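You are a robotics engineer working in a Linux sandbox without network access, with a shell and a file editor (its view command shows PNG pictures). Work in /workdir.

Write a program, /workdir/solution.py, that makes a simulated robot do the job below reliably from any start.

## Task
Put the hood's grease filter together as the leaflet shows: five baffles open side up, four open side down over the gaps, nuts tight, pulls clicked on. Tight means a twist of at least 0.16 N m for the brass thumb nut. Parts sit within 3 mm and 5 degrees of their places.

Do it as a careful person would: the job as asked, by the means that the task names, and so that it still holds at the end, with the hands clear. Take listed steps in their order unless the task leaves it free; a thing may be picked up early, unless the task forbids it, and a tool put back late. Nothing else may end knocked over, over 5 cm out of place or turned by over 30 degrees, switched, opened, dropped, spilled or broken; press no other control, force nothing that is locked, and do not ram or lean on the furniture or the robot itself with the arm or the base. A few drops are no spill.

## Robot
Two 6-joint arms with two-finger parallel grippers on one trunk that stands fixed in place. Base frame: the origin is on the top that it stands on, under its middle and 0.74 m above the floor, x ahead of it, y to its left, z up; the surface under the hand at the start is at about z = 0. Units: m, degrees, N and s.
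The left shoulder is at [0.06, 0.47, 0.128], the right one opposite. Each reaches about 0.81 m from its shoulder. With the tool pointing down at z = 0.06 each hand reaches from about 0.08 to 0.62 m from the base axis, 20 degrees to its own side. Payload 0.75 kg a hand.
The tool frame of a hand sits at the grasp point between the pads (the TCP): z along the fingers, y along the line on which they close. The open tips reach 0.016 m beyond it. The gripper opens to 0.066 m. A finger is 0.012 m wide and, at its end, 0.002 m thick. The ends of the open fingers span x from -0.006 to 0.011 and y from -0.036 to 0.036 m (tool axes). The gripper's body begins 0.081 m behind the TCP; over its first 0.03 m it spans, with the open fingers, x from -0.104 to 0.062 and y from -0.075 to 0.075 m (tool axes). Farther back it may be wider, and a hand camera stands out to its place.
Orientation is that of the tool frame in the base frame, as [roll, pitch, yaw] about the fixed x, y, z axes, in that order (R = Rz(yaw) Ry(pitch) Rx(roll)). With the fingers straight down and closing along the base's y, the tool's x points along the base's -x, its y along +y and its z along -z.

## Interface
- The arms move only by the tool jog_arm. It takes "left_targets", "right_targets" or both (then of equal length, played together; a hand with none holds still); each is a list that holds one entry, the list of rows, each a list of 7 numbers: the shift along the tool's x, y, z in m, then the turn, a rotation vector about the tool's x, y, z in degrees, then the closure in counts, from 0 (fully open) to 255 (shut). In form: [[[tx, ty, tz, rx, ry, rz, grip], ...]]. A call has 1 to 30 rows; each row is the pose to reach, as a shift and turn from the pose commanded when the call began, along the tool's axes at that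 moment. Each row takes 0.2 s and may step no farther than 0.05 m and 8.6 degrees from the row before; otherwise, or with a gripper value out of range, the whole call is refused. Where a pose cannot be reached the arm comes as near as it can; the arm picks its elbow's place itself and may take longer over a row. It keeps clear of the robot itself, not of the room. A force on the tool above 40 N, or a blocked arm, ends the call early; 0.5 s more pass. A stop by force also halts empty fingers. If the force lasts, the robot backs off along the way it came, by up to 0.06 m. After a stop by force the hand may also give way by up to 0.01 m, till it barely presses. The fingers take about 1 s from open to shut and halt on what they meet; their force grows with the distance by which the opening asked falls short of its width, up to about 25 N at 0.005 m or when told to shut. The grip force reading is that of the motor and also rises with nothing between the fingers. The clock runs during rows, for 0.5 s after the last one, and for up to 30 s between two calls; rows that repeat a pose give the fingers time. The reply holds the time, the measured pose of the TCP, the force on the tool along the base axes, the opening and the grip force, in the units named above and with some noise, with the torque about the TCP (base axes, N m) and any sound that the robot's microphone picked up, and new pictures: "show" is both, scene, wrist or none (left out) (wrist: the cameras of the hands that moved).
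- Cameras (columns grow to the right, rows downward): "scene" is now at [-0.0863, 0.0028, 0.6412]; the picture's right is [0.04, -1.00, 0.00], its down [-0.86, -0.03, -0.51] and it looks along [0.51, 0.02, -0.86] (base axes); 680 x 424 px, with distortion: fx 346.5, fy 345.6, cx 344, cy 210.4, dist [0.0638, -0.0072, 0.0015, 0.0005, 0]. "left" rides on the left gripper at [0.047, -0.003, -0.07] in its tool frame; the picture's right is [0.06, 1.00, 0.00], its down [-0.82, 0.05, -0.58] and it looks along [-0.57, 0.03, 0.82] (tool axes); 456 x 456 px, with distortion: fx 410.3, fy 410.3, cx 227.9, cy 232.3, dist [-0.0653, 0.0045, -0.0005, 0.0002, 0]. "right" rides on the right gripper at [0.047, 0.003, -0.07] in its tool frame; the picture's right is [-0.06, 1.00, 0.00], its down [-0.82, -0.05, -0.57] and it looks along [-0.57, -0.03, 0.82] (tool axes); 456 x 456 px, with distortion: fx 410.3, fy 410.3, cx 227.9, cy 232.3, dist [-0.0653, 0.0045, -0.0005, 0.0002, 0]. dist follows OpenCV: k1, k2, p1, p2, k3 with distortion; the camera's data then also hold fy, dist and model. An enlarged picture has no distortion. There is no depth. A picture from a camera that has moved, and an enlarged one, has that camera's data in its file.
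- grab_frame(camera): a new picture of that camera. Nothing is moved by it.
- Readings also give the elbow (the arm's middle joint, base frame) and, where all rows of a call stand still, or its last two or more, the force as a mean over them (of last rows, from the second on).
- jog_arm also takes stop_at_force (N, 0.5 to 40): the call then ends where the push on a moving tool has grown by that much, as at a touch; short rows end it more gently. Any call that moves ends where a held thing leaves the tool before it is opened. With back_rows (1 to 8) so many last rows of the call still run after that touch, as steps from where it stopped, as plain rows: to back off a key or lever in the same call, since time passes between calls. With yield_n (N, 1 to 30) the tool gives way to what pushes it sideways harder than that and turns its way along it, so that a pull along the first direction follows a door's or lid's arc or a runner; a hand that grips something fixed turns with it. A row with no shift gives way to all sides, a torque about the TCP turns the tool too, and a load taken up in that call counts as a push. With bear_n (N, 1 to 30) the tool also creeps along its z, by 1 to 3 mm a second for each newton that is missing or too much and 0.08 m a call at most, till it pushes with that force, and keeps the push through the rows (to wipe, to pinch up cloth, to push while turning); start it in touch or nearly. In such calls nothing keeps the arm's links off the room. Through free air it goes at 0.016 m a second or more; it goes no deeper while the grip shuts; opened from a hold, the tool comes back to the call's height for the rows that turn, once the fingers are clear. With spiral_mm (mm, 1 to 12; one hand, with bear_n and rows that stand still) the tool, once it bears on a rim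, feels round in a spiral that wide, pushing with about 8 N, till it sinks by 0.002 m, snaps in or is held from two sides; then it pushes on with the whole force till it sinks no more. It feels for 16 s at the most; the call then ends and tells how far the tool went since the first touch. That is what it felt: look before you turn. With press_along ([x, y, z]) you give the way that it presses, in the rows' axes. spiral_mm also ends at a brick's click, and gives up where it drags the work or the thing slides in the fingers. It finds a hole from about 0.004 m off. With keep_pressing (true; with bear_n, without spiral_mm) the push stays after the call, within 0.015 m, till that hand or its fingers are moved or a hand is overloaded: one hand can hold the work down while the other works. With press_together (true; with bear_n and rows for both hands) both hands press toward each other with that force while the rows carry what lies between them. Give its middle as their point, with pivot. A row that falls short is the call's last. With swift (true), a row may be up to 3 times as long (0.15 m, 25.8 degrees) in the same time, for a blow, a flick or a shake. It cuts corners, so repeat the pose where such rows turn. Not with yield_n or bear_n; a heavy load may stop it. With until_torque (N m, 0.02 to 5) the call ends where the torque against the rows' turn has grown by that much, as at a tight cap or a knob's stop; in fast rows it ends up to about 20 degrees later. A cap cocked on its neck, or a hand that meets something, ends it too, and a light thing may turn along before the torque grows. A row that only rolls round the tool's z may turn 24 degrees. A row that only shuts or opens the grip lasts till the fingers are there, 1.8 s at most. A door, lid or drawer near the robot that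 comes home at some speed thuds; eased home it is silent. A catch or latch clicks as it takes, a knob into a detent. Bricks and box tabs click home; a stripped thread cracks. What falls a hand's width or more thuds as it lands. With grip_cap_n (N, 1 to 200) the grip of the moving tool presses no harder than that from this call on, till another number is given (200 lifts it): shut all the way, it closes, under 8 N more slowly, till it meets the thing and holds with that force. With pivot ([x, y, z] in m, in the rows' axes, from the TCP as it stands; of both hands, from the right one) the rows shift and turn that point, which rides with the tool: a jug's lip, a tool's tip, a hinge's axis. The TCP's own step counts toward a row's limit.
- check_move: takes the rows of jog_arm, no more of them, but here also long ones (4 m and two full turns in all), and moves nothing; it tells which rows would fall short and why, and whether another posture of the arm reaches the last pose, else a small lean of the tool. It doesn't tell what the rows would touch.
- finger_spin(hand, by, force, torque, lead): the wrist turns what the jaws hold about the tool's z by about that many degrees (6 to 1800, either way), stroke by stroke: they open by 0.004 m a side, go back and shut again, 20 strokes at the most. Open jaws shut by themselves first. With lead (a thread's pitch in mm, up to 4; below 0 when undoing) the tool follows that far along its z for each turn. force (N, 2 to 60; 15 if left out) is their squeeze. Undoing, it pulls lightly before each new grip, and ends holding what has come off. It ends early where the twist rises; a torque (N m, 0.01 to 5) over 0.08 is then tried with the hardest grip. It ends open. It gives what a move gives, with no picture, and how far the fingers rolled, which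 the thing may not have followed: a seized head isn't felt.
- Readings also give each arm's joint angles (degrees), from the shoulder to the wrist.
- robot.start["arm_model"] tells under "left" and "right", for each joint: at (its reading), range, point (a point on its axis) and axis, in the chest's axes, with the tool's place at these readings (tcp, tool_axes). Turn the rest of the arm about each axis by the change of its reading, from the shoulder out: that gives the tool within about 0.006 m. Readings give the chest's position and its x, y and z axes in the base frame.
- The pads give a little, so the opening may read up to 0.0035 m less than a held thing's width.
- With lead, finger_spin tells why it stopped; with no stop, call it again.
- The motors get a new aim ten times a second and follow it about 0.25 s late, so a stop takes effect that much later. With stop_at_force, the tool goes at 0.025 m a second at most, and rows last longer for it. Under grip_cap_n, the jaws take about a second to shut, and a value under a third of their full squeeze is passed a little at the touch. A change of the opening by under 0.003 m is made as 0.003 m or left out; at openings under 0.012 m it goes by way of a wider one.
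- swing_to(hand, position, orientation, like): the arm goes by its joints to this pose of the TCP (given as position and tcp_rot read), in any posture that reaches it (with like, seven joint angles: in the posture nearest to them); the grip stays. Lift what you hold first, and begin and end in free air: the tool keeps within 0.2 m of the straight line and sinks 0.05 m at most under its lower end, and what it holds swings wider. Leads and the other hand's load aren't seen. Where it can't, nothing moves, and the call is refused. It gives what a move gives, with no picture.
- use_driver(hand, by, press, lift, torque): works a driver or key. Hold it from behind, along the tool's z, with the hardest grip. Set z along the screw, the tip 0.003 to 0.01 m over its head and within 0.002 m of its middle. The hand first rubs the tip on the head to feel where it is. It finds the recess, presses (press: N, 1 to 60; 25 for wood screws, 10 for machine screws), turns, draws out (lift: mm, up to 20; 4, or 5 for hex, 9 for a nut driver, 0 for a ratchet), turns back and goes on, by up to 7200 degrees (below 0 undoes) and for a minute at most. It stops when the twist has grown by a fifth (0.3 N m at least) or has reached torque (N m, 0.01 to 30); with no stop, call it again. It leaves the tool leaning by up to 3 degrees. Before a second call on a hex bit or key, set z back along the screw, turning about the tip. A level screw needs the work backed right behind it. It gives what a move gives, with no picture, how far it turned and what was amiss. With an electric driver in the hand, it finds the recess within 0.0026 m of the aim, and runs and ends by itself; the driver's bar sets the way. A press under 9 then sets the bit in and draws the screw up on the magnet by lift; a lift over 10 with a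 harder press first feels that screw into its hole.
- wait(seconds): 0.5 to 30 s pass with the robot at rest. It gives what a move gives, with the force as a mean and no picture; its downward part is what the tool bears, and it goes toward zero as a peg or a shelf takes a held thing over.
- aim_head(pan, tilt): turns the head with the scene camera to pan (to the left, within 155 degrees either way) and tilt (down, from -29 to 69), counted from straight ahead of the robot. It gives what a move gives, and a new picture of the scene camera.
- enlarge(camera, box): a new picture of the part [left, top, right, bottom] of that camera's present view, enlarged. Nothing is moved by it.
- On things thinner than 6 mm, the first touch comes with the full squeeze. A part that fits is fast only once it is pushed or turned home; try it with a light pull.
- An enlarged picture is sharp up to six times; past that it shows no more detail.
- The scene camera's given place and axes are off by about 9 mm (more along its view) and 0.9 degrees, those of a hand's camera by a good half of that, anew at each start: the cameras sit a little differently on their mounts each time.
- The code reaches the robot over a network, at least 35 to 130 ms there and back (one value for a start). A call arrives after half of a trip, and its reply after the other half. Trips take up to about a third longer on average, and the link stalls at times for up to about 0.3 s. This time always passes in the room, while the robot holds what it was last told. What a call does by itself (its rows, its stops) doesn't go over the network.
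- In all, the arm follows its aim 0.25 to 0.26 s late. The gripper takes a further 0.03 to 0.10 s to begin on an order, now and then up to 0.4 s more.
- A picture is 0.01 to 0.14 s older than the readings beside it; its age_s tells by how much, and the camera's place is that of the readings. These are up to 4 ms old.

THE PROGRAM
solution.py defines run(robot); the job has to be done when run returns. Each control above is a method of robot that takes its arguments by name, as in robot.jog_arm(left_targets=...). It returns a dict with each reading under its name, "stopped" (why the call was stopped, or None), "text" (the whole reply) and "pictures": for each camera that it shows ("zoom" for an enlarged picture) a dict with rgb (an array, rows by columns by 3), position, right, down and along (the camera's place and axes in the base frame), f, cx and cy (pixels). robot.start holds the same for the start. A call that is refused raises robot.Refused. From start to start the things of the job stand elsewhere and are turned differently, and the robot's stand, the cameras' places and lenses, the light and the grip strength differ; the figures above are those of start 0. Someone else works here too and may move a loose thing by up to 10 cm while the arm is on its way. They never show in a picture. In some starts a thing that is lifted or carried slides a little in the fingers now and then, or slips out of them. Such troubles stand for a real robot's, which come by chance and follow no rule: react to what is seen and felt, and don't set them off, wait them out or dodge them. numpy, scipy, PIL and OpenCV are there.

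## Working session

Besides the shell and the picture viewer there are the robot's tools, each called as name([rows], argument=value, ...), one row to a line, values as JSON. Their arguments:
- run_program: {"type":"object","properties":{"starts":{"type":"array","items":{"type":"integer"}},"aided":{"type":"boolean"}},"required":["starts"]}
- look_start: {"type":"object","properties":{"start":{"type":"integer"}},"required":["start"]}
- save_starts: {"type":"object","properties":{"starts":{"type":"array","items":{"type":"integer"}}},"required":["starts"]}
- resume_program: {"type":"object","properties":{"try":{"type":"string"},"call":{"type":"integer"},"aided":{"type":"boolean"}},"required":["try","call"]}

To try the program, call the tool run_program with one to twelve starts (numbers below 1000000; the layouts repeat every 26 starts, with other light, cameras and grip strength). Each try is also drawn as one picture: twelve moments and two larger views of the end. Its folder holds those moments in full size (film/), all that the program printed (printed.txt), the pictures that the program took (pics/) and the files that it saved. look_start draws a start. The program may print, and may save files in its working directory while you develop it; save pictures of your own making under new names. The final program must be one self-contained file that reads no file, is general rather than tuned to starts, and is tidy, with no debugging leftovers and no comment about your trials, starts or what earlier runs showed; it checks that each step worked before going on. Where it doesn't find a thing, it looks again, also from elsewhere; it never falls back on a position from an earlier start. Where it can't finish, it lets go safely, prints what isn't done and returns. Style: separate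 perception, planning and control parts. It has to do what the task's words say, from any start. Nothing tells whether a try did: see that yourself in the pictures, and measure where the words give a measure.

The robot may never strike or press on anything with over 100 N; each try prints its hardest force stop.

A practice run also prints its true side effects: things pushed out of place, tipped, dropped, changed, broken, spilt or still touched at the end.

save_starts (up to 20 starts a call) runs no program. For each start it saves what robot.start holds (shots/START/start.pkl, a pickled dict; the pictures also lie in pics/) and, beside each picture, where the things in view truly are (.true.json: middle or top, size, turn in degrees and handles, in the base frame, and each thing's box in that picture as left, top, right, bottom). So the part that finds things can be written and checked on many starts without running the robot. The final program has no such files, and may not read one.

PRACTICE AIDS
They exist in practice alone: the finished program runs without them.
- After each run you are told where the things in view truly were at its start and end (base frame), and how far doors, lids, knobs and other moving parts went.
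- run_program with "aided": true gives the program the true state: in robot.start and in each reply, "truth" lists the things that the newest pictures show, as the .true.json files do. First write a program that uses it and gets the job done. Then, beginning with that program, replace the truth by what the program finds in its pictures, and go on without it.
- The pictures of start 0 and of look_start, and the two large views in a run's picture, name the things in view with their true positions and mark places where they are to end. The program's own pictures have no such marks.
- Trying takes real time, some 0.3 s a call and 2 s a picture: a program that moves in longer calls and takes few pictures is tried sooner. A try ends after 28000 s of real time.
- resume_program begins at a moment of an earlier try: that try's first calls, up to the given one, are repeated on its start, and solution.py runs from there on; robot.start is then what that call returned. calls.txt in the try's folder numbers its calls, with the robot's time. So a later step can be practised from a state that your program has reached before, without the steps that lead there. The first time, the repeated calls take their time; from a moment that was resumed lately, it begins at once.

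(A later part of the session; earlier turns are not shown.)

```bash
cd /workdir; cat src/e_eyes.py; cat dev/helpers.py
```

```text
# ======================================================================================
# Perception: the bench and the things on it
# ======================================================================================

class Thing(Body):
    """The frame, a part, a mat or the leaflet. Its parent is the hand that holds it or the frame that it sits in.

    It is `pinned` once its ends have been seen. `sureness` is the merit by which its way up beat the other one.
    """

    def __init__(self, belief, kind):
        super().__init__(belief, None, np.eye(4), spread(0, 0))
        self.kind, self.found, self.pinned, self.sureness, self.setbacks = kind, False, False, 0.0, 0

    @property
    def shape(self):
        return self.kind.shape

    def set_loose(self, place, deviations):
        """Starts afresh from a pose in the room; the doubt is along its heading, across it and upward."""
        self.put(None, place, spread(0, 0))
        self.belief.loosen(self.block, deviations, place[:3, :3].T @ rot(Z * heading(place)))

    def misfit(self, target):
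        """How far its ends are from those at a target pose: the most sideways, and the highest."""
        misses = carry(self.pose(), self.kind.ends) - carry(target, self.kind.ends)
        return float(np.hypot(misses[:, 0], misses[:, 1]).max()), float(misses[:, 2].max())


class Relief:
    """The height of whatever stands on the table, as a grid."""

    CELL = 1.5 * MM
    CORNER, SIZE = np.array([-0.24, -0.9]), np.array([760, 1200])

    def __init__(self, solids):
        self.tight = np.zeros(self.SIZE, np.float32)
        for shape, place in solids:
            for planes, corners in shape.solids:
                normals = planes[:, :3] @ place[:3, :3].T
                self._add(normals, planes[:, 3] - normals @ place[:3, 3], carry(place, corners))
        self.roomy = cv2.dilate(self.tight, np.ones((5, 5)))

    def _cells(self, points):
        return ((points[..., :2] - self.CORNER) / self.CELL + 0.5).astype(int).clip(0, self.SIZE - 1)

    def _add(self, normals, offsets, corners):
        low, high = self._cells(corners.min(axis=0) - self.CELL), self._cells(corners.max(axis=0) + self.CELL) + 1
        xs, ys = (self.CORNER[k] + self.CELL * np.arange(low[k], high[k]) for k in (0, 1))
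        offsets = offsets - 0.6 * self.CELL * np.hypot(normals[:, 0], normals[:, 1])
        room = -(xs[:, None, None] * normals[:, 0] + ys[:, None] * normals[:, 1] + offsets)
        up = normals[:, 2] > 1e-4
        top = (room[..., up] / normals[up, 2]).min(axis=2)
        inside = (room[..., ~up] >= top[..., None] * normals[~up, 2]).all(axis=2)
        window = self.tight[low[0]:high[0], low[1]:high[1]]
        np.maximum(window, np.where(inside, np.minimum(top, corners[:, 2].max()), 0), out=window)

    def under(self, points, roomy=False):
        """The heights at these points; `roomy` counts in what stands a few millimetres beside them."""
        cells = self._cells(points)
        return (self.roomy if roomy else self.tight)[cells[..., 0], cells[..., 1]]

    def headroom(self, points, roomy=False):
        """How far the lowest of each set of points stays above it."""
        return (points[..., 2] - self.under(points, roomy)).min(axis=-1)


class Bench:
    """Everything that is known about the robot's arms and what stands around them."""

    def __init__(self, start):
        self.belief = Belief()
        self.hands = {side: Hand(self.belief, side, start) for side in SIDES}
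        self.things = [Thing(self.belief, kind) for kind in KINDS for _ in range(kind.count)]
        self.frame, self.leaflet = self.things[:2]
        self.fixtures = [(HEAD_POLE, np.eye(4))]
        self.fixtures += [(ARM_BASE, shift(*hand.linkage.shoulder[:2])) for hand in self.hands.values()]

    def found(self):
        return [thing for thing in self.things if thing.found]

    def missing(self, kind):
        """The things not found that may turn out to be of this kind."""
        return [thing for thing in self.things if thing.kind.name == kind.name and not thing.found]

    def loose(self, kind):
        return [thing for thing in self.found() if thing.kind is kind and thing.parent is None]

    def held(self, side):
        return next((thing for thing in self.found() if thing.parent is self.hands[side]), None)

    def relief(self, without=()):
        """The relief of all that is not held. The leaflet counts with a margin and with the wall behind it."""
        standing = [thing for thing in self.found() if thing not in without and not isinstance(thing.parent, Hand)]
        return Relief(self.fixtures + [(BACKDROP if thing is self.leaflet else thing.shape, thing.pose())
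                                       for thing in standing])


class Eyes:
    """Takes pictures and corrects the belief by them."""

    PINNED = 0.7

    def __init__(self, link, bench):
        self.link, self.bench, self.belief, self.hands = link, bench, bench.belief, bench.hands
        self.wide = View(link.reply["pictures"]["scene"])
        self.head = Body(self.belief, None, self.wide.reported, spread((4.5, 4.5, 8), 0.6))
        for side, hand in self.hands.items():
            hand.read_view(View(link.reply["pictures"][side]))

    def from_hand(self, side):
        hand = self.hands[side]
        view = View(self.link.call("grab_frame", camera=side)["pictures"][side])
        hand.read_view(view)
        view.camera = hand.camera
        return view

    def aim_head(self, point):
        x, y, z = point - self.head.pose()[:3, 3]
        pan, tilt = math.atan2(point[1], point[0] + 0.12) / DEG, math.atan2(-z, math.hypot(x, y)) / DEG
        self.wide = View(self.link.call("aim_head", pan=pan, tilt=min(tilt, 68.0))["pictures"]["scene"])
        self.head.nominal = self.wide.reported

    def from_head(self, points, border=0.02):
        """An enlarged picture of the head's camera that holds these points."""
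        if not self.wide.contains(self.wide.project(carry(inv(self.head.pose()), points)), 15).all():
            self.aim_head(points.mean(axis=0))
        local = carry(inv(self.head.pose()), points)
        pixels = self.wide.project(local)
        half = np.ptp(pixels, axis=0) / 2 + border * self.wide.focal / local[:, 2].mean()
        half = np.clip((half / self.wide.size).max(), 1 / 12, 0.45) * self.wide.size
        middle = np.clip((pixels.min(axis=0) + pixels.max(axis=0)) / 2, half, self.wide.size - half)
        corners = np.r_[middle - half, middle + half].round().astype(int).tolist()
        view = View(self.link.call("enlarge", camera="scene", box=corners)["pictures"]["zoom"])
        self.head.nominal, view.camera = view.reported, self.head
        return view

    def blockers(self, view, thing, state=None):
        """The (shape, pose, margin) of whatever may hide a thing in a picture."""
        found = [(other.shape, other.pose(state), -0.12 * MM) for other in self.bench.found()
                 if thing not in (other, other.parent) and other.kind is not MATS]
        for hand in self.hands.values():
            solids = hand.solids(hand.joints, state)
            found.append((*solids[0], 1.5 * MM))
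            if view.camera is not hand.camera:
                found += [(*solid, 5 * MM) for solid in solids[1:]]
        return found

    def fit(self, view, thing, doubt=np.zeros(6), start=None):
        """Fits a thing to a picture, together with the parts that sit in it.

        For this fit alone, the thing is supposed to be in more doubt, and to have slipped along its length as far
        as a `start` pose in the camera's axes.
        """
        before = thing.nominal, self.belief.covariance.copy()
        if start is not None:
            thing.slip((inv(thing.pose()) @ view.camera.pose() @ start)[0, 3])
        thing.loosen(doubt)
        shape = thing.shape.joined([(part.shape, part.local()) for part in self.bench.found() if part.parent is thing])
        fit = self.belief.fit(view, view.camera, thing, shape, functools.partial(self.blockers, view, thing), start)
        fit.supposed, fit.doubt = (thing.nominal, self.belief.covariance), doubt
        thing.nominal, self.belief.covariance = before
        return fit

    def bare(self, view, thing):
        """For a long part, the picture without the leaflet and the others' edges, which could pass for its own."""
        if not thing.kind.is_long:
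            return view
        view, free, found, thing.found = view.masked(view.free), view.free.copy(), thing.found, False
        for other in self.bench.found():
            if other.kind is LEAFLETS:
                points = carry(inv(view.camera.pose()) @ other.pose(), LEAFLET.skin(0.02) * 1.04 - 0.012 * X)
                if (ahead := points[:, 2] > 0.02).any():
                    cv2.fillConvexPoly(free, cv2.convexHull(view.project(points[ahead]).astype(np.int32)), 0)
            elif not other.parent:
                self.fit(view, other).blank(free)
        thing.found = found
        return view.masked(free)

    def pin(self, view, thing, fit):
        """The fit of a long part whose ends don't show where they should, made anew wherever along it they do."""
        if not thing.kind.is_long or thing.parent is self.bench.frame or fit.pinned > 0.8 or fit.support < 0.35:
            return fit
        other = self.fit(view, thing, fit.doubt + spread((1.5, 0, 0), 0), fit.best_slide())
        other.merit -= 5 * thing.pinned
        return other if other.pinned > self.PINNED and other.merit > fit.merit else fit

    def learn(self, thing, fit):
        thing.nominal, self.belief.covariance = fit.supposed
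        self.belief.accept(fit)
        thing.pinned = thing.pinned or fit.pinned > self.PINNED

    def see(self, view, thing, least, *jumps):
        """Whether the picture shows the thing about where it is believed to be; if so, the belief learns from it.

        With `jumps`, the thing may also have moved by about one of them since it was last seen, and a long part
        any way along its length.
        """
        fit = self.fit(view, thing)
        if jumps:
            fit = self.pin(view, thing, fit)
            if fit.support < 0.85 and fit.extent > (45 if thing.kind is FRAMES else 0):
                others = [self.fit(view, thing, jump * [not thing.kind.is_long, 1, 1, 1, 1, 1]) for jump in jumps]
                other = max(others, key=lambda fit: fit.merit)
                if other.merit > fit.merit + 0.8 * math.sqrt(other.extent):
                    fit = self.pin(view, thing, other)
        if fit.support >= least:
            self.learn(thing, fit)
        return fit.support >= least

    def tell_way_up(self, view, thing):
        """Turns a baffle that has just been gripped over in the belief, if the hand's camera shows it so."""
        held, fits = thing.nominal, []
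        for way in (INVERTED, UPRIGHT):
            thing.nominal = held @ way
            fits.append(self.pin(view, thing, self.fit(view, thing, spread((3, 0.3, 6), (0.5, 5, 0.5)))))
        if fits[0].merit > max(fits[1].merit, 10) + 6:
            self.learn(thing, fits[0])

    def see_from_afar(self, view, thing, least):
        """Like `see` for a camera whose own place may still be far from known."""
        fit = self.fit(view, thing)
        if fit.support < 0.78:
            fit.widen()
        if fit.support >= least:
            self.learn(thing, fit)
        return fit.support >= least

    def see_in_all(self, views, thing, least, jump):
        """Like `see` with several pictures, which have to show together that the thing has moved."""
        start, accounts = (self.belief.mean, self.belief.covariance), []
        for doubt, order in ((0 * jump, views), (jump, views), (jump, views[::-1])):
            self.belief.mean, self.belief.covariance = (array.copy() for array in start)
            thing.loosen(doubt)
            fits = []
            for view in order:
                fits.append(self.fit(view, thing))
                if fits[-1].support >= least:
                    self.learn(thing, fits[-1])
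            merit = sum(fit.merit for fit in fits) - 0.8 * doubt.any() * math.sqrt(sum(fit.extent for fit in fits))
            accounts.append((merit, max(fit.support for fit in fits), self.belief.mean, self.belief.covariance))
        _, support, self.belief.mean, self.belief.covariance = max(accounts, key=lambda account: account[0])
        return support >= least

    def see_fingers(self, view, side):
        """Finds where the hand's camera sits by the outline of the empty fingers."""
        hand = self.hands[side]
        fit = self.belief.fit(view, hand.camera, hand, finger_faces(round(hand.opening / MM)), lambda state: [])
        if fit.support >= 0.7:
            self.belief.accept(fit)
        return fit.support >= 0.7
import glob,os,sys,time,pickle,traceback,json
from mont import mont
np.set_printoptions(suppress=True,linewidth=200,precision=2)
def mmd(g): return np.r_[g[:3]*1000,g[3:]/DEG].round(1)
def P(T): return '(%.0f %.0f %.1f yaw %.1f tilt %.1f)'%(*T[:3,3]*1000,heading(T)/DEG,math.acos(np.clip(T[2,2],-1,1))/DEG)
def draw(fit,k=1,im=None):
    if im is None: im=cv2.resize(fit.view.rgb,None,fx=k,fy=k,interpolation=cv2.INTER_CUBIC)
    if len(fit.chosen) and hasattr(fit,'found') and len(fit.found)==len(fit.chosen):
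        for u,v,f in zip(fit.pixels(fit.unknowns,-0.0003),fit.pixels(fit.unknowns,0.0003),fit.found):
            cv2.line(im,tuple((((u+.5)*k-.5)*16).astype(int)),tuple((((v+.5)*k-.5)*16).astype(int)),(0,255,0) if f>.5 else (255,0,0),1,cv2.LINE_AA,4)
    return im
def save(name,im): cv2.imwrite(name,np.ascontiguousarray(im[...,::-1]))
NAMES={id(k.shape):k.name.split()[-1] for k in KINDS}
class Dbg:
    quiet=False; n=0; t0=time.time(); calls=0; time=0; file=None; view=None; im=None; name=None; row=0; robot=None; fits=[]; stop=None; truth=[]; truth_at=-1; moves=0; frame=None
class Halt(BaseException): pass
Thing.examined=False; Finder.orderly=False; Thing.pinned=False; Thing.sureness=0.0; Job.setbacks_in_hand=0; Seat.turns=0.0; Finder.lost=[]; Job.troubled=None; Link.snaps=0; Fastening.snaps=0
def log(*a):
    if Dbg.file is None: Dbg.file=open('log.txt','a')
    print('[%d %.0fs]'%(Dbg.calls,Dbg.time),*a,file=Dbg.file,flush=True)
SHARED={k:v for k,v in globals().items() if isinstance(v,(Shape,Kind))}
class _P(pickle.Pickler):
    def persistent_id(self,o):
        if isinstance(o,(Shape,Kind)):
            for k,v in SHARED.items():
                if v is o: return k
        if o is Dbg.robot and o is not None: return 'robot'
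        if isinstance(o,np.ndarray) and o.shape==(8000,4,4): return 'meet'
class _U(pickle.Unpickler):
    def persistent_load(self,k):
        if k=='meet': return Planner(type('B',(),{'hands':0})).meeting_poses
        return Dbg.robot if k=='robot' else SHARED[k]
def checkpoint(job):
    os.makedirs('ck',exist_ok=True)
    w=job.eyes.wide; keep=(w.rgb,w.log,w._maps); w.rgb=w.log=None; w._maps={}
    l=job.eyes.link; r=l.reply; l.reply={k:v for k,v in r.items() if k!='pictures'}
    with open('ck/%04d.pkl'%Dbg.calls,'wb') as f: _P(f).dump(job)
    w.rgb,w.log,w._maps=keep; l.reply=r
def restore(run,call):
    with open('/workdir/runs/%s/ck/%04d.pkl'%(run,call),'rb') as f: state=_U(f).load()
    Dbg.calls=call
    return state
def wrap_method(cls,name,before=None,after=None):
    f0=getattr(cls,name)
    def f(self,*a,**k):
        try:
            if before: before(self,*a,**k)
        except Exception as e: log('HOOKERR',name,repr(e))
        t=time.time(); r=f0(self,*a,**k)
        try:
            if after: after(self,r,time.time()-t,*a,**k)
        except Exception as e: log('HOOKERR',name,repr(e))
        return r
    f.__name__=name; setattr(cls,name,f)
def F(arm): return np.array(arm.link.reply[arm.side+'_force']).round(0)
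def instrument(robot,pics=True):
    Dbg.robot=robot
    os.makedirs('fits',exist_ok=True)
    def fitted(self,f,dt,view,camera,body,shape,blockers,start=None):
        if Dbg.quiet: return
        f.name=body.kind.name.split()[-1] if hasattr(body,'kind') else 'fingers'; f.ch=mmd(offset(inv(f.place(np.zeros(6)))@f.place(f.unknowns)))
        f.im=draw(f) if pics else None
        if Dbg.view is not view.rgb: Dbg.view,Dbg.im,Dbg.name,Dbg.row=view.rgb,view.rgb.copy(),'fits/%04d%s.jpg'%(Dbg.calls,'H' if view.size[0]>460 else ''),0
        Dbg.fits.append(f)
    wrap_method(Belief,'fit',after=fitted)
    def show(f,tag):
        log('   ',tag,'H' if f.view.size[0]>460 else 'w',f.name,'%.2f%s ext %.0f u %.1f'%(f.support,'/p%.2f'%f.pinned*(f.name in('baffle','bar')),f.extent,norm(f.unknowns)),f.ch,'of',' '.join('%.2f/%.0f'%(g.support,g.merit) for g in Dbg.fits),'(#%d)'%([g is f for g in Dbg.fits]+[True]).index(True)); Dbg.fits=[]
        if pics:
            m=(f.im!=f.view.rgb).any(2); Dbg.im[m]=f.im[m]; Dbg.row+=1
            cv2.putText(Dbg.im,'c%d %s %s %.2f'%(Dbg.calls,tag,f.name,f.support),(4,14+13*Dbg.row),0,0.4,(255,255,0),1); cv2.imwrite(Dbg.name,Dbg.im[...,::-1],[cv2.IMWRITE_JPEG_QUALITY,90])
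    wrap_method(Belief,'accept',before=lambda self,f:show(f,'ok'))
    def flush(*a,**k):
        if Dbg.fits: show(max(Dbg.fits,key=lambda f:f.merit),'NO')
    for c,n in ((Eyes,'see'),(Eyes,'see_in_all'),(Eyes,'see_from_afar'),(Eyes,'see_fingers'),(Finder,'confirm'),(Finder,'_verify'),(Finder,'in_seat')): wrap_method(c,n,after=flush)
    wrap_method(Eyes,'bare',before=lambda self,*a:(flush(),setattr(Dbg,'quiet',True)),after=lambda *a:(setattr(Dbg,'fits',[]),setattr(Dbg,'quiet',False)))
    wrap_method(Finder,'_best',before=lambda self,v,t,places,*a:(flush(),log('  try',t.kind.name,P(places[0]))))
    wrap_method(Overhead,'candidates',after=lambda self,r,dt,k,*a:r and log('  cands',k.name,*['%.2f(%.0f %.0f %.0f)'%(s,*p[:2]*1000,y/DEG) for s,p,y in sorted(r,key=lambda c:-c[0])[:9]]))
    c0=Link.call
    def call(self,name,**kw):
        flush()
        try: r=c0(self,name,**kw)
        except Exception as e:
            log('REFUSED',name,e); raise
        Dbg.calls+=1; Dbg.time=r.get('time',Dbg.time)
        if r.get('truth') and name in('enlarge','grab_frame'):
            tr=r['truth']; tr=tr['things'] if isinstance(tr,dict) else tr
            if Dbg.truth_at!=Dbg.moves: Dbg.truth=[]
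            Dbg.truth=Dbg.truth+tr; Dbg.truth_at=Dbg.moves
            with open('truth.jsonl','a') as f: f.write(json.dumps([Dbg.calls,[(t['name'],[round(x*1000,1) for x in t['centre']],t['yaw'],t['tilt']) for t in tr]])+'\n')
        if name in('jog_arm','swing_to'): Dbg.moves+=1
        if r.get('stopped'): log('STOPPED',name,r['stopped'])
        extra=[l for l in r['text'].split('\n') if not l.startswith(('time','left_','right_','chest','head pan','left joints','right joints','stops so far'))]
        if extra and name not in('enlarge','grab_frame','check_move','aim_head','swing_to'): log('TEXT',name,extra)
        return r
    Link.call=call
    def versus(self,r,dt,side,thing,*a,**k):
        if Dbg.truth_at!=Dbg.moves: return
        key=thing.kind.name.split()[-1]; p=thing.pose()[:3,3]*1000
        c=[t for t in Dbg.truth if key in t['name']]
        Dbg.frame=next((t for t in Dbg.truth if 'frame' in t['name']),Dbg.frame)
        if not c or not Dbg.frame: return
        t=min(c,key=lambda t:norm(np.array(t['centre'])*1000-p))
        fe=self.frame.pose()[:3,3]*1000-np.array(Dbg.frame['centre'])*[1000,1000,0]
        z=carry(thing.pose(),thing.shape.corners)[:,2]*1000
        log('  TRUTH',key,'err',(p-np.array(t['centre'])*1000-fe).round(1),'frame err',fe.round(1),'foot/top err',(np.array([z.min(),z.max()])-np.array(t['foot_top_z'])*1000).round(1),'true rel',((np.array(t['centre'])-Dbg.frame['centre'])*1000+[0,0,25]).round(),'yaw',t['yaw'],Dbg.frame['yaw'],'tilt',t['tilt'])
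    wrap_method(Skills,'watch',after=versus); wrap_method(Skills,'inspect',after=versus); wrap_method(Fastening,'_stroke',after=lambda self,r,dt,arm,seat,*a:log('  stroke from turns %.2f'%seat.turns,'seated'*int(r)))
    def world(self,*a,**k):
        for t in self.bench.things: log('  thing',t.kind.name,P(t.pose()) if t.found else 'MISSING')
    wrap_method(Job,'survey',after=world)
    def step(self):
        checkpoint(self); log('CK real %.0f cpu %.0f'%(time.time()-Dbg.t0,time.process_time()),'open',[len(s) for s in self.open_seats()])
        if Dbg.stop and Dbg.stop(self): raise Halt
    for n in ('advance','survey','draw_frame'): wrap_method(Job,n,before=step)
    wrap_method(Job,'calibrate',after=lambda self,r,dt,s:log('calibrated',s,self.bench.belief.mean[self.bench.hands[s].zeros]/DEG,'cam',mmd(self.bench.belief.mean[self.bench.hands[s].camera.block]),'head',mmd(self.bench.belief.mean[self.eyes.head.block])))
    wrap_method(Job,'recover',before=lambda self:(log('SETBACK',sys.exc_info()[1]),setattr(Dbg,'n',Dbg.n+1)))
    wrap_method(Planner,'next_pick',after=lambda self,r,dt,*a:r and log('PICK',r[0].name,'play %.0f'%(r.play*1000),(r[0].place[:2,3]*1000),r[2],P(r[4]),'grip',mmd(offset(inv(r[4])@r[3]@turn(Y,math.pi))),'%.1fs'%dt))
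    wrap_method(Planner,'next_move',after=lambda self,r,dt,s,t,seat:log('MOVE',r[0],s,P(r[1][0] if r[0]=='pass' else r[1]),'held',mmd(offset(inv(t.local())@turn(Y,math.pi))),*(['then',mmd(offset(r[1][2]@turn(Y,math.pi)))] if r[0]=='pass' else []),'%.1fs'%dt))
    wrap_method(Planner,'frame_pull',after=lambda self,r,dt:log('PULL FRAME',r and (r[0],r[2]*1000)))
    wrap_method(Planner,'upright_hand',after=lambda self,r,dt,*a:log('UPRIGHT',r[0],np.degrees(r[1])))
    wrap_method(Thing,'misfit',after=lambda self,r,dt,T:log('  misfit %.1f %.1f'%(r[0]*1000,r[1]*1000),mmd(gap(T,self.pose()))))
    wrap_method(Arm,'learn_sag',before=lambda self:log('  dq',self.side[0],(self.hand.joints-self.goal)/DEG,'bias',self.bias/DEG))
    wrap_method(Arm,'open_to',after=lambda self,r,dt,w:log('  open',self.side[0],'%.0f -> %.1f'%(w*1000,self.hand.opening*1000),F(self),mmd(gap(self.intended(),self.hand.pose()))))
    wrap_method(Arm,'slide',after=lambda self,r,dt,*a,**k:log('  slid',self.side[0],'%.0f'%(self.hand.pose()[2,3]*1000),mmd(gap(a[-1],self.hand.pose())),F(self)))
    wrap_method(Arm,'roll',after=lambda self,r,dt,a,*b,**k:a>0 and log('  roll %.0f'%(self.goal[5]/DEG),'twist %.2f'%self.twist(),'z %.1f'%(self.hand.pose()[2,3]*1000),'w %.1f'%(self.hand.opening*1000),F(self),'STOP'*r))
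    wrap_method(Fastening,'_tighten',after=lambda self,r,dt,*a:log('  tightened %.2f'%r,'friction %.2f'%a[2]))
def force_drops(share,seed):
    '''practice only: lets some parts fall during the lift or the carry'''
    rng=np.random.default_rng(seed); st=dict(mode=None,side=None,travel=False,last=None)
    def arm(self,r,dt,side,thing,grip):
        st['mode']=None
        if rng.random()<share*(0.3 if thing is st['last'] else 1.5 if thing.kind in(BARS,PULLS) else 1) and thing.kind is not EDGEWISE: st.update(mode='lift' if rng.random()<0.4 else 'carry',side=side,last=thing)
    wrap_method(Skills,'_close_on',after=arm)
    wrap_method(Skills,'_let_go',before=lambda *a:st.update(mode=None))
    wrap_method(Skills,'travel',before=lambda *a:st.update(travel=True),after=lambda *a:st.update(travel=False))
    c1=Link.call
    def call(self,name,**kw):
        key='%s_targets'%st['side']
        if st['mode'] and name=='jog_arm' and key in kw and len(kw[key][0])>4 and kw[key][0][0][6]==255 and (st['mode']=='lift' or st['travel']):
            rows=[list(r) for r in kw[key][0]]; n=len(rows); k=int(n*(rng.uniform(0.6,0.95) if st['mode']=='lift' else rng.uniform(0.25,0.9)))
            rows=(rows+[list(rows[-1]) for _ in range(3)])[:k+3]
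            for r in rows[k:]: r[6]=95
            log('FORCED DROP',st['mode'],k,'of',n); st.update(mode=None,travel=False)
            c1(self,name,**{key:[rows]}); r=c1(self,name,**{key:[[[0,0,0,0,0,0,255]]]}); r['stopped']='the held thing left the tool (forced)'
            return r
        return c1(self,name,**kw)
    Link.call=call
def dev_run(robot,resume=None,stop=None,drops=0):
    instrument(robot); Dbg.stop=stop
    if drops: force_drops(drops,int(os.getcwd().split('start')[-1]))
    try:
        job=restore(*resume) if resume else Job(robot)
    except Halt: log('HALT')
    except Exception:
        log('CRASH',traceback.format_exc()); print('CRASH',sys.exc_info()[1])
DOWN=rot(Y*math.pi)
def down(x,y,z,yaw=0,lean=0): return pose((x,y,z),rot(Z*yaw*DEG)@rot(-Y*lean*DEG)@DOWN)
```

```bash
cd /workdir; cat src/g_planner.py
```

```text
# ======================================================================================
# Planning
# ======================================================================================

OTHER = dict(zip(SIDES, SIDES[::-1]))
HOPELESS = 1000.0
WIDE_PLAY, NARROW_PLAY = 14 * MM, 8 * MM


class Setback(Exception):
    """A step didn't work out. The job goes on from what is seen afterwards."""


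class Shortfall(Setback):
    """The robot didn't let an arm go all the way."""


Manner = collections.namedtuple("Manner", "slant lift play cost")
Pick = collections.namedtuple("Pick", "seat thing side tool place play")

PLACING = [Manner(0, 0, NARROW_PLAY, 0)]
PICKING = [Manner(slant * DEG, 0, WIDE_PLAY, abs(slant / 9) ** 3) for slant in (0, -7, 7, -14, 14)]
CRAMPED = [Manner(wide.slant, lift * MM, NARROW_PLAY, wide.cost + 5 + lift + 10 * (lift > 3))
           for wide in PICKING for lift in (0, 3, 6)]


class Holds:
    """For one arm and a part at one pose, the cheapest way to hold it with each of some grips.

    `cost` is per grip. `tool` is the tool's pose for it, `place` the one of the part's equivalent poses that goes
    with it, and `play` tells how much wider than the part the fingers open. A part that is picked up may be taken
    at a slant, since it turns as the fingers shut, and where room is short with less play or higher up.
    """

    def __init__(self, hand, kind, place, grips, relief, manners=PLACING, most_tilt=40 * DEG):
        places = place @ kind.symmetries
        changes = np.array([about(PINCH, turn(X, manner.slant)) @ shift(z=-manner.lift) for manner in manners])
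        _, _, plays, extras = np.array(manners).T
        tools = places[:, None] @ grips[:, None, None] @ changes
        tilt = np.arccos(np.clip(-tools[..., 2, 2], -1, 1))
        cost = np.where(tilt <= most_tilt, (tilt / (24 * DEG)) ** 2 + extras, HOPELESS)
        cost[cost < HOPELESS] += self._strain(hand, tools[cost < HOPELESS])
        for play in set(plays):
            chosen = (cost < HOPELESS) & (plays == play)
            cost[chosen] += hindrance(relief, tools[chosen], kind.width + play)
        rows = np.arange(len(grips))
        spin, manner = np.unravel_index(cost.reshape(len(grips), -1).argmin(axis=1), cost.shape[1:])
        self.tool, self.place, self.play = tools[rows, spin, manner], places[spin], plays[manner]
        self.cost = cost[rows, spin, manner] + (kind.mass * 9.81 * grips[:, 0, 3] / 0.04) ** 2

    @staticmethod
    def _strain(hand, tools):
        """The cost of joints near their ends at these poses, above them and on the way in."""
        leeway = np.minimum(hand.leeway(tools), hand.leeway(shift(z=0.03) @ tools))
        leeway[:, 2] += 3 * DEG * (leeway[:, 2] > 0)
        leeway = np.minimum(leeway.min(axis=1), np.delete(hand.leeway(tools @ shift(z=-0.06)), 2, axis=1).min(axis=1))
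        joints = hand.joints_for(tools)
        stretch = 0.5 * ((40 * DEG - joints[:, 2]) / (24 * DEG)).clip(0) ** 2
        cost = 0.6 * (1 - leeway / (6 * DEG)).clip(0) + 0.03 * np.abs(joints[:, 5]) + stretch
        for k in np.flatnonzero((joints[:, 2] > 122 * DEG) & (leeway > 0)):
            cost[k] += crowding(hand.linkage, joints[k])
        return np.where(leeway > 0, cost, HOPELESS)


def crowding(linkage, joints):
    """The cost of a folded arm with the hand near its own base, which the robot doesn't let it come close to."""
    points = carry(linkage.tool(joints), HAND_CORNERS) - linkage.shoulder
    room = (np.hypot(points[:, 0], points[:, 1]) + (points[:, 2] - 0.05).clip(0)).min()
    return 0.3 * max(0.0, 120 - room / MM) + 0.5 * max(0.0, joints[2] / DEG - 143)


def hindrance(relief, tools, opening):
    """The cost of coming close to other things with the hand at each of these poses."""
    probes = hand_probes(round(opening / MM))
    points = carry(tools, probes) - np.outer(probes[:, 2] < -45 * MM, Z * 8 * MM)
    tight, roomy = relief.headroom(points), relief.headroom(points, roomy=True)
    return np.where(tight > -2.5 * MM, 0.5 * (0.5 - tight / MM).clip(0) + 1.0 * (roomy < -2.5 * MM), HOPELESS)


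def can_share(kind, grips, others):
    """Whether two hands can hold a part together, for each grip, each other grip and each of the part's symmetries.

    They come from opposite sides, with the fingers apart or crossed.
    """
    first, second = grips[:, None, None], (kind.symmetries @ others[:, None])[None]
    facing, along = ((first[..., :3, k] * second[..., :3, k]).sum(axis=-1) for k in (2, 1))
    apart = np.linalg.norm(carry(first, [PINCH]) - carry(second, [PINCH]), axis=-1)[..., 0]
    return (facing < -0.45) & ((apart > 28 * MM) | (np.abs(along) < 0.15))


class Ways:
    """The costs of getting a part of one kind to a seat: directly, from hand to hand, or set down in between."""

    HANDOVER, RELAY = 4.0, 3.0

    def __init__(self, bench, kind, grips):
        self.bench, self.kind, self.grips, self.relief = bench, kind, grips, bench.relief()
        self.sharing = np.where(can_share(kind, grips, grips).any(axis=2), self.HANDOVER, HOPELESS)
        if kind.is_round:
            self.sharing += 2 + 3 * (1 + np.outer(grips[:, 2, 2], grips[:, 2, 2]))
        self.places = self._free_places()
        self.spots = [(self.holds(place, self.relief), self.holds(place, self.relief, manners=PICKING))
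                      for place in self.places]

    def holds(self, place, relief, **options):
        return {side: Holds(hand, self.kind, place, self.grips, relief, **options)
                for side, hand in self.bench.hands.items()}

    def _free_places(self):
        """Poses on level, empty spots: some between the arms, and some before each of them."""
        kind, chosen = self.kind, []
        half = np.abs(kind.shape.corners[:, :2]).max(axis=0) + np.array([12, 26 if kind is EDGEWISE else 12]) * MM
        footprint = box(np.linspace(-1, 1, math.ceil(half[0] / (4 * MM))), np.linspace(-1, 1, 7), (0,)) * [*half, 0]
        yaws = [0] if kind.is_round else [0, math.pi / 2]
        places = np.array([flat(x, y, 0, yaw) for x in np.arange(0.11, 0.46, 0.012)
                           for y in np.arange(-0.42, 0.42, 0.012) for yaw in yaws])
        heights = self.relief.under(carry(places, footprint))
        places[:, 2, 3] = heights.max(axis=1)
        free = (np.ptp(heights, axis=1) < MM) & (places[:, 2, 3] < 11 * MM)
        free &= (np.abs(carry(inv(self.bench.frame.pose()), places[:, :3, 3])[:, :2]) > 0.14).any(axis=1)
        places = places[free]
        for anchor in [(0.22, 0.0)] * (6 if kind.is_round else 2) + [(0.3, 0.27), (0.3, -0.27)]:
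            if len(places):
                chosen.append(places[np.linalg.norm(places[:, :2, 3] - anchor, axis=1).argmin()])
                places = places[np.linalg.norm(places[:, :2, 3] - chosen[-1][:2, 3], axis=1) > 0.03]
        return [kind.resting(lay, *place[:3, 3], heading(place)) for place in chosen for lay in kind.lays]

    def _unseen(self, hand):
        """The cost of grips with which the hand's camera sees neither end of the part."""
        ends = carry(np.linalg.inv(self.grips @ hand.camera.nominal), self.kind.ends)
        return 2.0 * ~(np.abs(ends[..., 1]) < 0.5 * ends[..., 2]).any(axis=1)

    def cheapest(self, seat):
        """For each side and grip, what it costs to go on to a seat, or for a baffle on its side to be put down."""
        if self.kind is EDGEWISE:
            return [np.min([puts[side].cost for puts, _ in self.spots], axis=0, initial=HOPELESS) for side in SIDES]
        options, _ = self.to(seat)
        return [options[side].min(axis=0) for side in SIDES]

    def to(self, seat):
        """For each side and grip, what it costs to go on directly, by the other hand, and by way of each spot."""
        at_seat = self.holds(self.bench.frame.pose() @ seat.above(0), self.relief, most_tilt=32 * DEG)
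        direct = {side: 1.5 * at_seat[side].cost + self._unseen(hand) for side, hand in self.bench.hands.items()}
        best = direct
        for _ in range(3):
            onward = [self.RELAY + min((picks[side].cost + best[side]).min() for side in SIDES)
                      for _, picks in self.spots]
            options = {side: np.array([direct[side], (self.sharing + best[OTHER[side]]).min(axis=1),
                                       *(puts[side].cost + rest for (puts, _), rest in zip(self.spots, onward))])
                       for side in SIDES}
            best = {side: options[side].min(axis=0) for side in SIDES}
        return options, at_seat


class Planner:
    """Chooses which part goes where, by which hand and way."""

    EASY_REACH = 0.56

    def __init__(self, bench):
        self.bench, self.hands = bench, bench.hands
        self.random = np.random.default_rng(0)
        self.meeting_poses = np.array([pose(self.random.uniform((0.18, -0.1, 0.16), (0.36, 0.1, 0.28)), rotation)
                                       for rotation in Rotation.random(8000, random_state=0).as_matrix()])

    def _whim(self, thing, count):
        """Random costs that grow with a thing's setbacks, so that what failed isn't simply repeated."""
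        return self.random.random(count) * thing.setbacks

    def _on_frame(self, thing):
        points = carry(inv(self.bench.frame.pose()) @ thing.pose(), thing.shape.corners)
        return bool((np.abs(points[:, :2]) < 0.125).all(axis=1).any())

    def next_pick(self, kind, seats, later_seats):
        """The seat to fill next, the part of this kind for it and how to pick that up; or None if there is no way.

        The parts are shared out over the seats of later steps too. One that lies loose on the frame goes first.
        """
        things, wanted = self.bench.loose(kind), seats + [seat for seat in later_seats if seat.kind is kind]
        if not things:
            return None
        ways = Ways(self.bench, kind, kind.grips)
        onward = np.array([ways.cheapest(seat) for seat in wanted])
        picks = [ways.holds(thing.pose(), self.bench.relief([thing]), manners=PICKING + CRAMPED) for thing in things]
        taking = np.array([[holds[side].cost + self._whim(thing, len(kind.grips)) + thing.setbacks for side in SIDES]
                           for thing, holds in zip(things, picks)])
        total = (taking[:, None] + onward[None]).reshape(len(things), len(wanted), -1)
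        cheapest = total.min(axis=2).clip(max=HOPELESS)
        rank = cheapest + 100
        rank[linear_sum_assignment(cheapest + 100 * (np.arange(len(wanted)) >= len(seats)))] -= 100
        rank[list(map(self._on_frame, things))] -= 200
        i, j = np.unravel_index(rank[:, :len(seats)].argmin(), (len(things), len(seats)))
        if cheapest[i, j] >= HOPELESS:
            return None
        side, grip = divmod(int(total[i, j].argmin()), len(kind.grips))
        holds = picks[i][SIDES[side]]
        return Pick(wanted[j], things[i], SIDES[side], holds.tool[grip], holds.place[grip], holds.play[grip])

    def next_move(self, side, thing, seat):
        """What to do with a held part: ("seat", its pose there), ("pass", meeting) or ("set down", its pose)."""
        kind, grip = thing.kind, inv(thing.local())
        ways = Ways(self.bench, kind, np.array([*kind.grips, grip]))
        options, at_seat = ways.to(seat)
        costs = options[side][:, -1]
        costs[2:] = np.minimum(costs[2:], [HOPELESS / 2 + puts[side].cost[-1] for puts, _ in ways.spots])
        for choice in np.argsort(costs):
            if costs[choice] >= HOPELESS:
                break
            if choice == 0:
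                return "seat", at_seat[side].place[-1]
            if choice > 1:
                return "set down", ways.spots[choice - 2][0][side].place[-1]
            taking = (ways.sharing[-1] + options[OTHER[side]].min(axis=0))[:-1]
            grips = [kind.grips[k] for k in np.argsort(taking)[:12] if taking[k] < HOPELESS]
            meeting = self._meeting(side, thing, grips)
            if meeting:
                return "pass", meeting
        raise Setback(f"there is no way on with the {kind.name} in the {side} hand")

    def spot(self, side, thing):
        """The pose at which a held part is most easily let go: on the table, or just over it if the fingers need it."""
        ways = Ways(self.bench, thing.kind, inv(thing.local())[None])
        for height, most_tilt in (0, 40), (5, 50), (12, 70):
            options = [ways.holds(shift(z=height * MM) @ place, ways.relief, most_tilt=most_tilt * DEG)[side]
                       for place in ways.places]
            best = min(options, key=lambda holds: holds.cost[0], default=None)
            if best and best.cost[0] < HOPELESS:
                return best.place[0]
        raise Setback(f"there is no place to set the {thing.kind.name} down")

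    def _meeting(self, side, thing, grips):
        """For passing a part on: the giver's tool pose, a symmetry of the part and the taker's grip; or None."""
        kind, held, relief = thing.kind, inv(thing.local()), self.bench.relief()
        giver, taker = self.hands[side], self.hands[OTHER[side]]
        probes = hand_probes(round((kind.width + WIDE_PLAY) / MM))
        for grip in grips:
            found = []
            for spin in kind.symmetries[can_share(kind, held[None], grip[None])[0, 0]]:
                between_hands = inv(held) @ spin @ grip
                points = carry(between_hands, probes)
                finger_room = fingers(round(kind.width / MM)).distance(points).min()
                if finger_room < 2.5 * MM or GRIPPER.distance(points).min() < 12.5 * MM:
                    continue
                giving, taking = self.meeting_poses, self.meeting_poses @ between_hands
                leeway = np.min([hand.leeway(tools @ shift(z=-back)).min(axis=1) for back in (0, 0.08)
                                 for hand, tools in ((giver, giving), (taker, taking))], axis=0)
                effort = sum(np.abs(hand.joints_for(tools)[:, [3, 5]]).sum(axis=1)
                             for hand, tools in ((giver, giving), (taker, taking)))
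                cost = 3 * (1 - leeway / (20 * DEG)).clip(0) + 0.25 * effort + 8 * giving[:, 2, 3]
                for k in np.argsort(np.where(leeway > 4 * DEG, cost, np.inf))[:min(40, (leeway > 4 * DEG).sum())]:
                    points = np.vstack([carry(giving[k], probes), carry(taking[k], probes),
                                        carry(giving[k] @ thing.local(), kind.shape.corners)])
                    if relief.headroom(points, roomy=True) > 0.04:
                        found.append((cost[k], giving[k], spin, grip))
                        break
            if found:
                return min(found, key=lambda option: option[0])[1:]
        return None

    def _longest_reach(self, frame_pose):
        """How far from a shoulder the farthest stud is, for the arms that can turn to it."""
        above_studs = box((-121, 121), (-100, 100), (60,)) * MM
        tools = frame_pose @ np.array([pose(stud, rot(Y * math.pi)) for stud in above_studs])
        return np.min([np.linalg.norm((tools[:, :3, 3] - hand.linkage.shoulder)[:, :2], axis=1)
                       + (hand.leeway(tools)[:, 0] < 2.5 * DEG) for hand in self.hands.values()], axis=0).max()

    def frame_pull(self):
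        """How to draw the frame closer, so that all studs are in easy reach: side, grip and shift; or None."""
        start, relief = self.bench.frame.pose(), self.bench.relief([self.bench.frame])
        footprint = box(np.linspace(-0.136, 0.136, 70), np.linspace(-0.144, 0.144, 70), (0,))
        at_start = {side: Holds(hand, FRAMES, start, FRAMES.grips, relief).cost for side, hand in self.hands.items()}
        best, plan = max(self._longest_reach(start), self.EASY_REACH), None
        for (k, grip), way in itertools.product(enumerate(FRAMES.grips), np.arange(40, 9, -5) * MM):
            direction = unit(start[:3, :3] @ carry(grip, [PINCH])[0] * [1, 1, 0])
            end = pose(direction * way) @ start
            if relief.under(carry(pose(direction * 12 * MM) @ end, footprint)).max() > 0:
                continue
            for side, hand in self.hands.items():
                effort = at_start[side][k] + Holds(hand, FRAMES, end, grip[None], relief).cost[0]
                cost = max(self._longest_reach(end), self.EASY_REACH) + 0.1 * way + MM * effort
                if cost < best:
                    best, plan = cost, (side, grip, direction * way)
        return plan

    def upright_hand(self, point, opening, without):
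        """The side that comes down on a point most nearly upright, and the range of roll that is free there."""
        relief, options = self.bench.relief(without), []
        for side, hand in self.hands.items():
            joints = hand.joints_for(hand.upright(point))
            rolls = np.arange(-168, 169, 6) * DEG
            tools = np.array([hand.links(np.r_[joints[:5], roll])[2] for roll in rolls])
            free = (hindrance(relief, tools, opening) < HOPELESS) & (hand.linkage.leeway(joints)[:5].min() > 0)
            if free.any():
                index = np.flatnonzero(free)
                run = rolls[max(np.split(index, np.flatnonzero(np.diff(index) > 1) + 1), key=len)]
                merit = -tools[0, 2, 2] + 1e-4 * len(run) + 0.01 * min(joints[2], 1.0)
                options.append((merit, side, (run[0], run[-1])))
        if not options:
            raise Setback("neither hand can come down on the place")
        return max(options)[1:]

    def viewpoint(self, side, point, distance, yaws, lean):
        """A tool pose at which the hand's camera looks at a point, or at the nearest place that it can."""
        hand = self.hands[side]
        tools = np.array([turn(Z, yaw) @ turn(Y, math.pi + lean) for yaw in yaws])
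        cameras = tools @ hand.camera.nominal
        ideal = point - distance * cameras[:, :3, 2] - cameras[:, :3, 3]
        home = np.array([0.27, 0.6 * hand.linkage.shoulder[1], ideal[0, 2]])
        tools = np.array([pose(at + share * (home - at), tool)
                          for share in np.linspace(0, 1, 30) for at, tool in zip(ideal, tools)])
        clear = self.bench.relief().headroom(carry(tools, hand_probes(66)), roomy=True) > 0.04
        return tools[np.argmax(clear & (hand.leeway(tools).min(axis=1) > 3 * DEG))]

    def path(self, side, start, goal):
        """Joint angles that lead from start to goal clear of the things, the leaflet and the other arm."""
        hand, other = self.hands[side], self.hands[OTHER[side]]
        relief, probes = self.bench.relief(), hand_probes(round(hand.opening / MM))[::2]
        solids = other.solids(other.joints)
        if held := self.bench.held(side):
            probes = np.vstack([probes, carry(held.local(), held.shape.skin(15 * MM))])
        if held := self.bench.held(other.side):
            solids.append((held.shape, held.pose()))

        def room(joints):
            points = carry(hand.links(joints)[2], probes)
            from_solids = (shape.distance(carry(inv(at), points)).min() for shape, at in solids)
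            return min(relief.headroom(points, roomy=True), *from_solids)

        def stretch(a, b):
            count = 2 + int(np.abs((b - a) * [1, 1, 1, 0.5, 0.5, 0.35]).max() / (1.5 * DEG))
            return list(np.linspace(a, b, count)[1:])

        needed = min(25 * MM, room(start) - 2 * MM, room(goal) - 2 * MM)
        for attempt in range(400):
            scatter = min(attempt, 100) * 0.008 * np.array([0.6, 0.5, 0.7, 1, 1, 2])
            via = (start + goal) / 2 + self.random.normal(size=6) * scatter
            via = via.clip(hand.linkage.lowest, hand.linkage.highest) if attempt else via
            path = stretch(start, via) + stretch(via, goal)
            if all(room(path[k]) >= needed for k in self.random.permutation(len(path))):
                return path
        raise Setback(f"there is no free way for the {side} arm")
```

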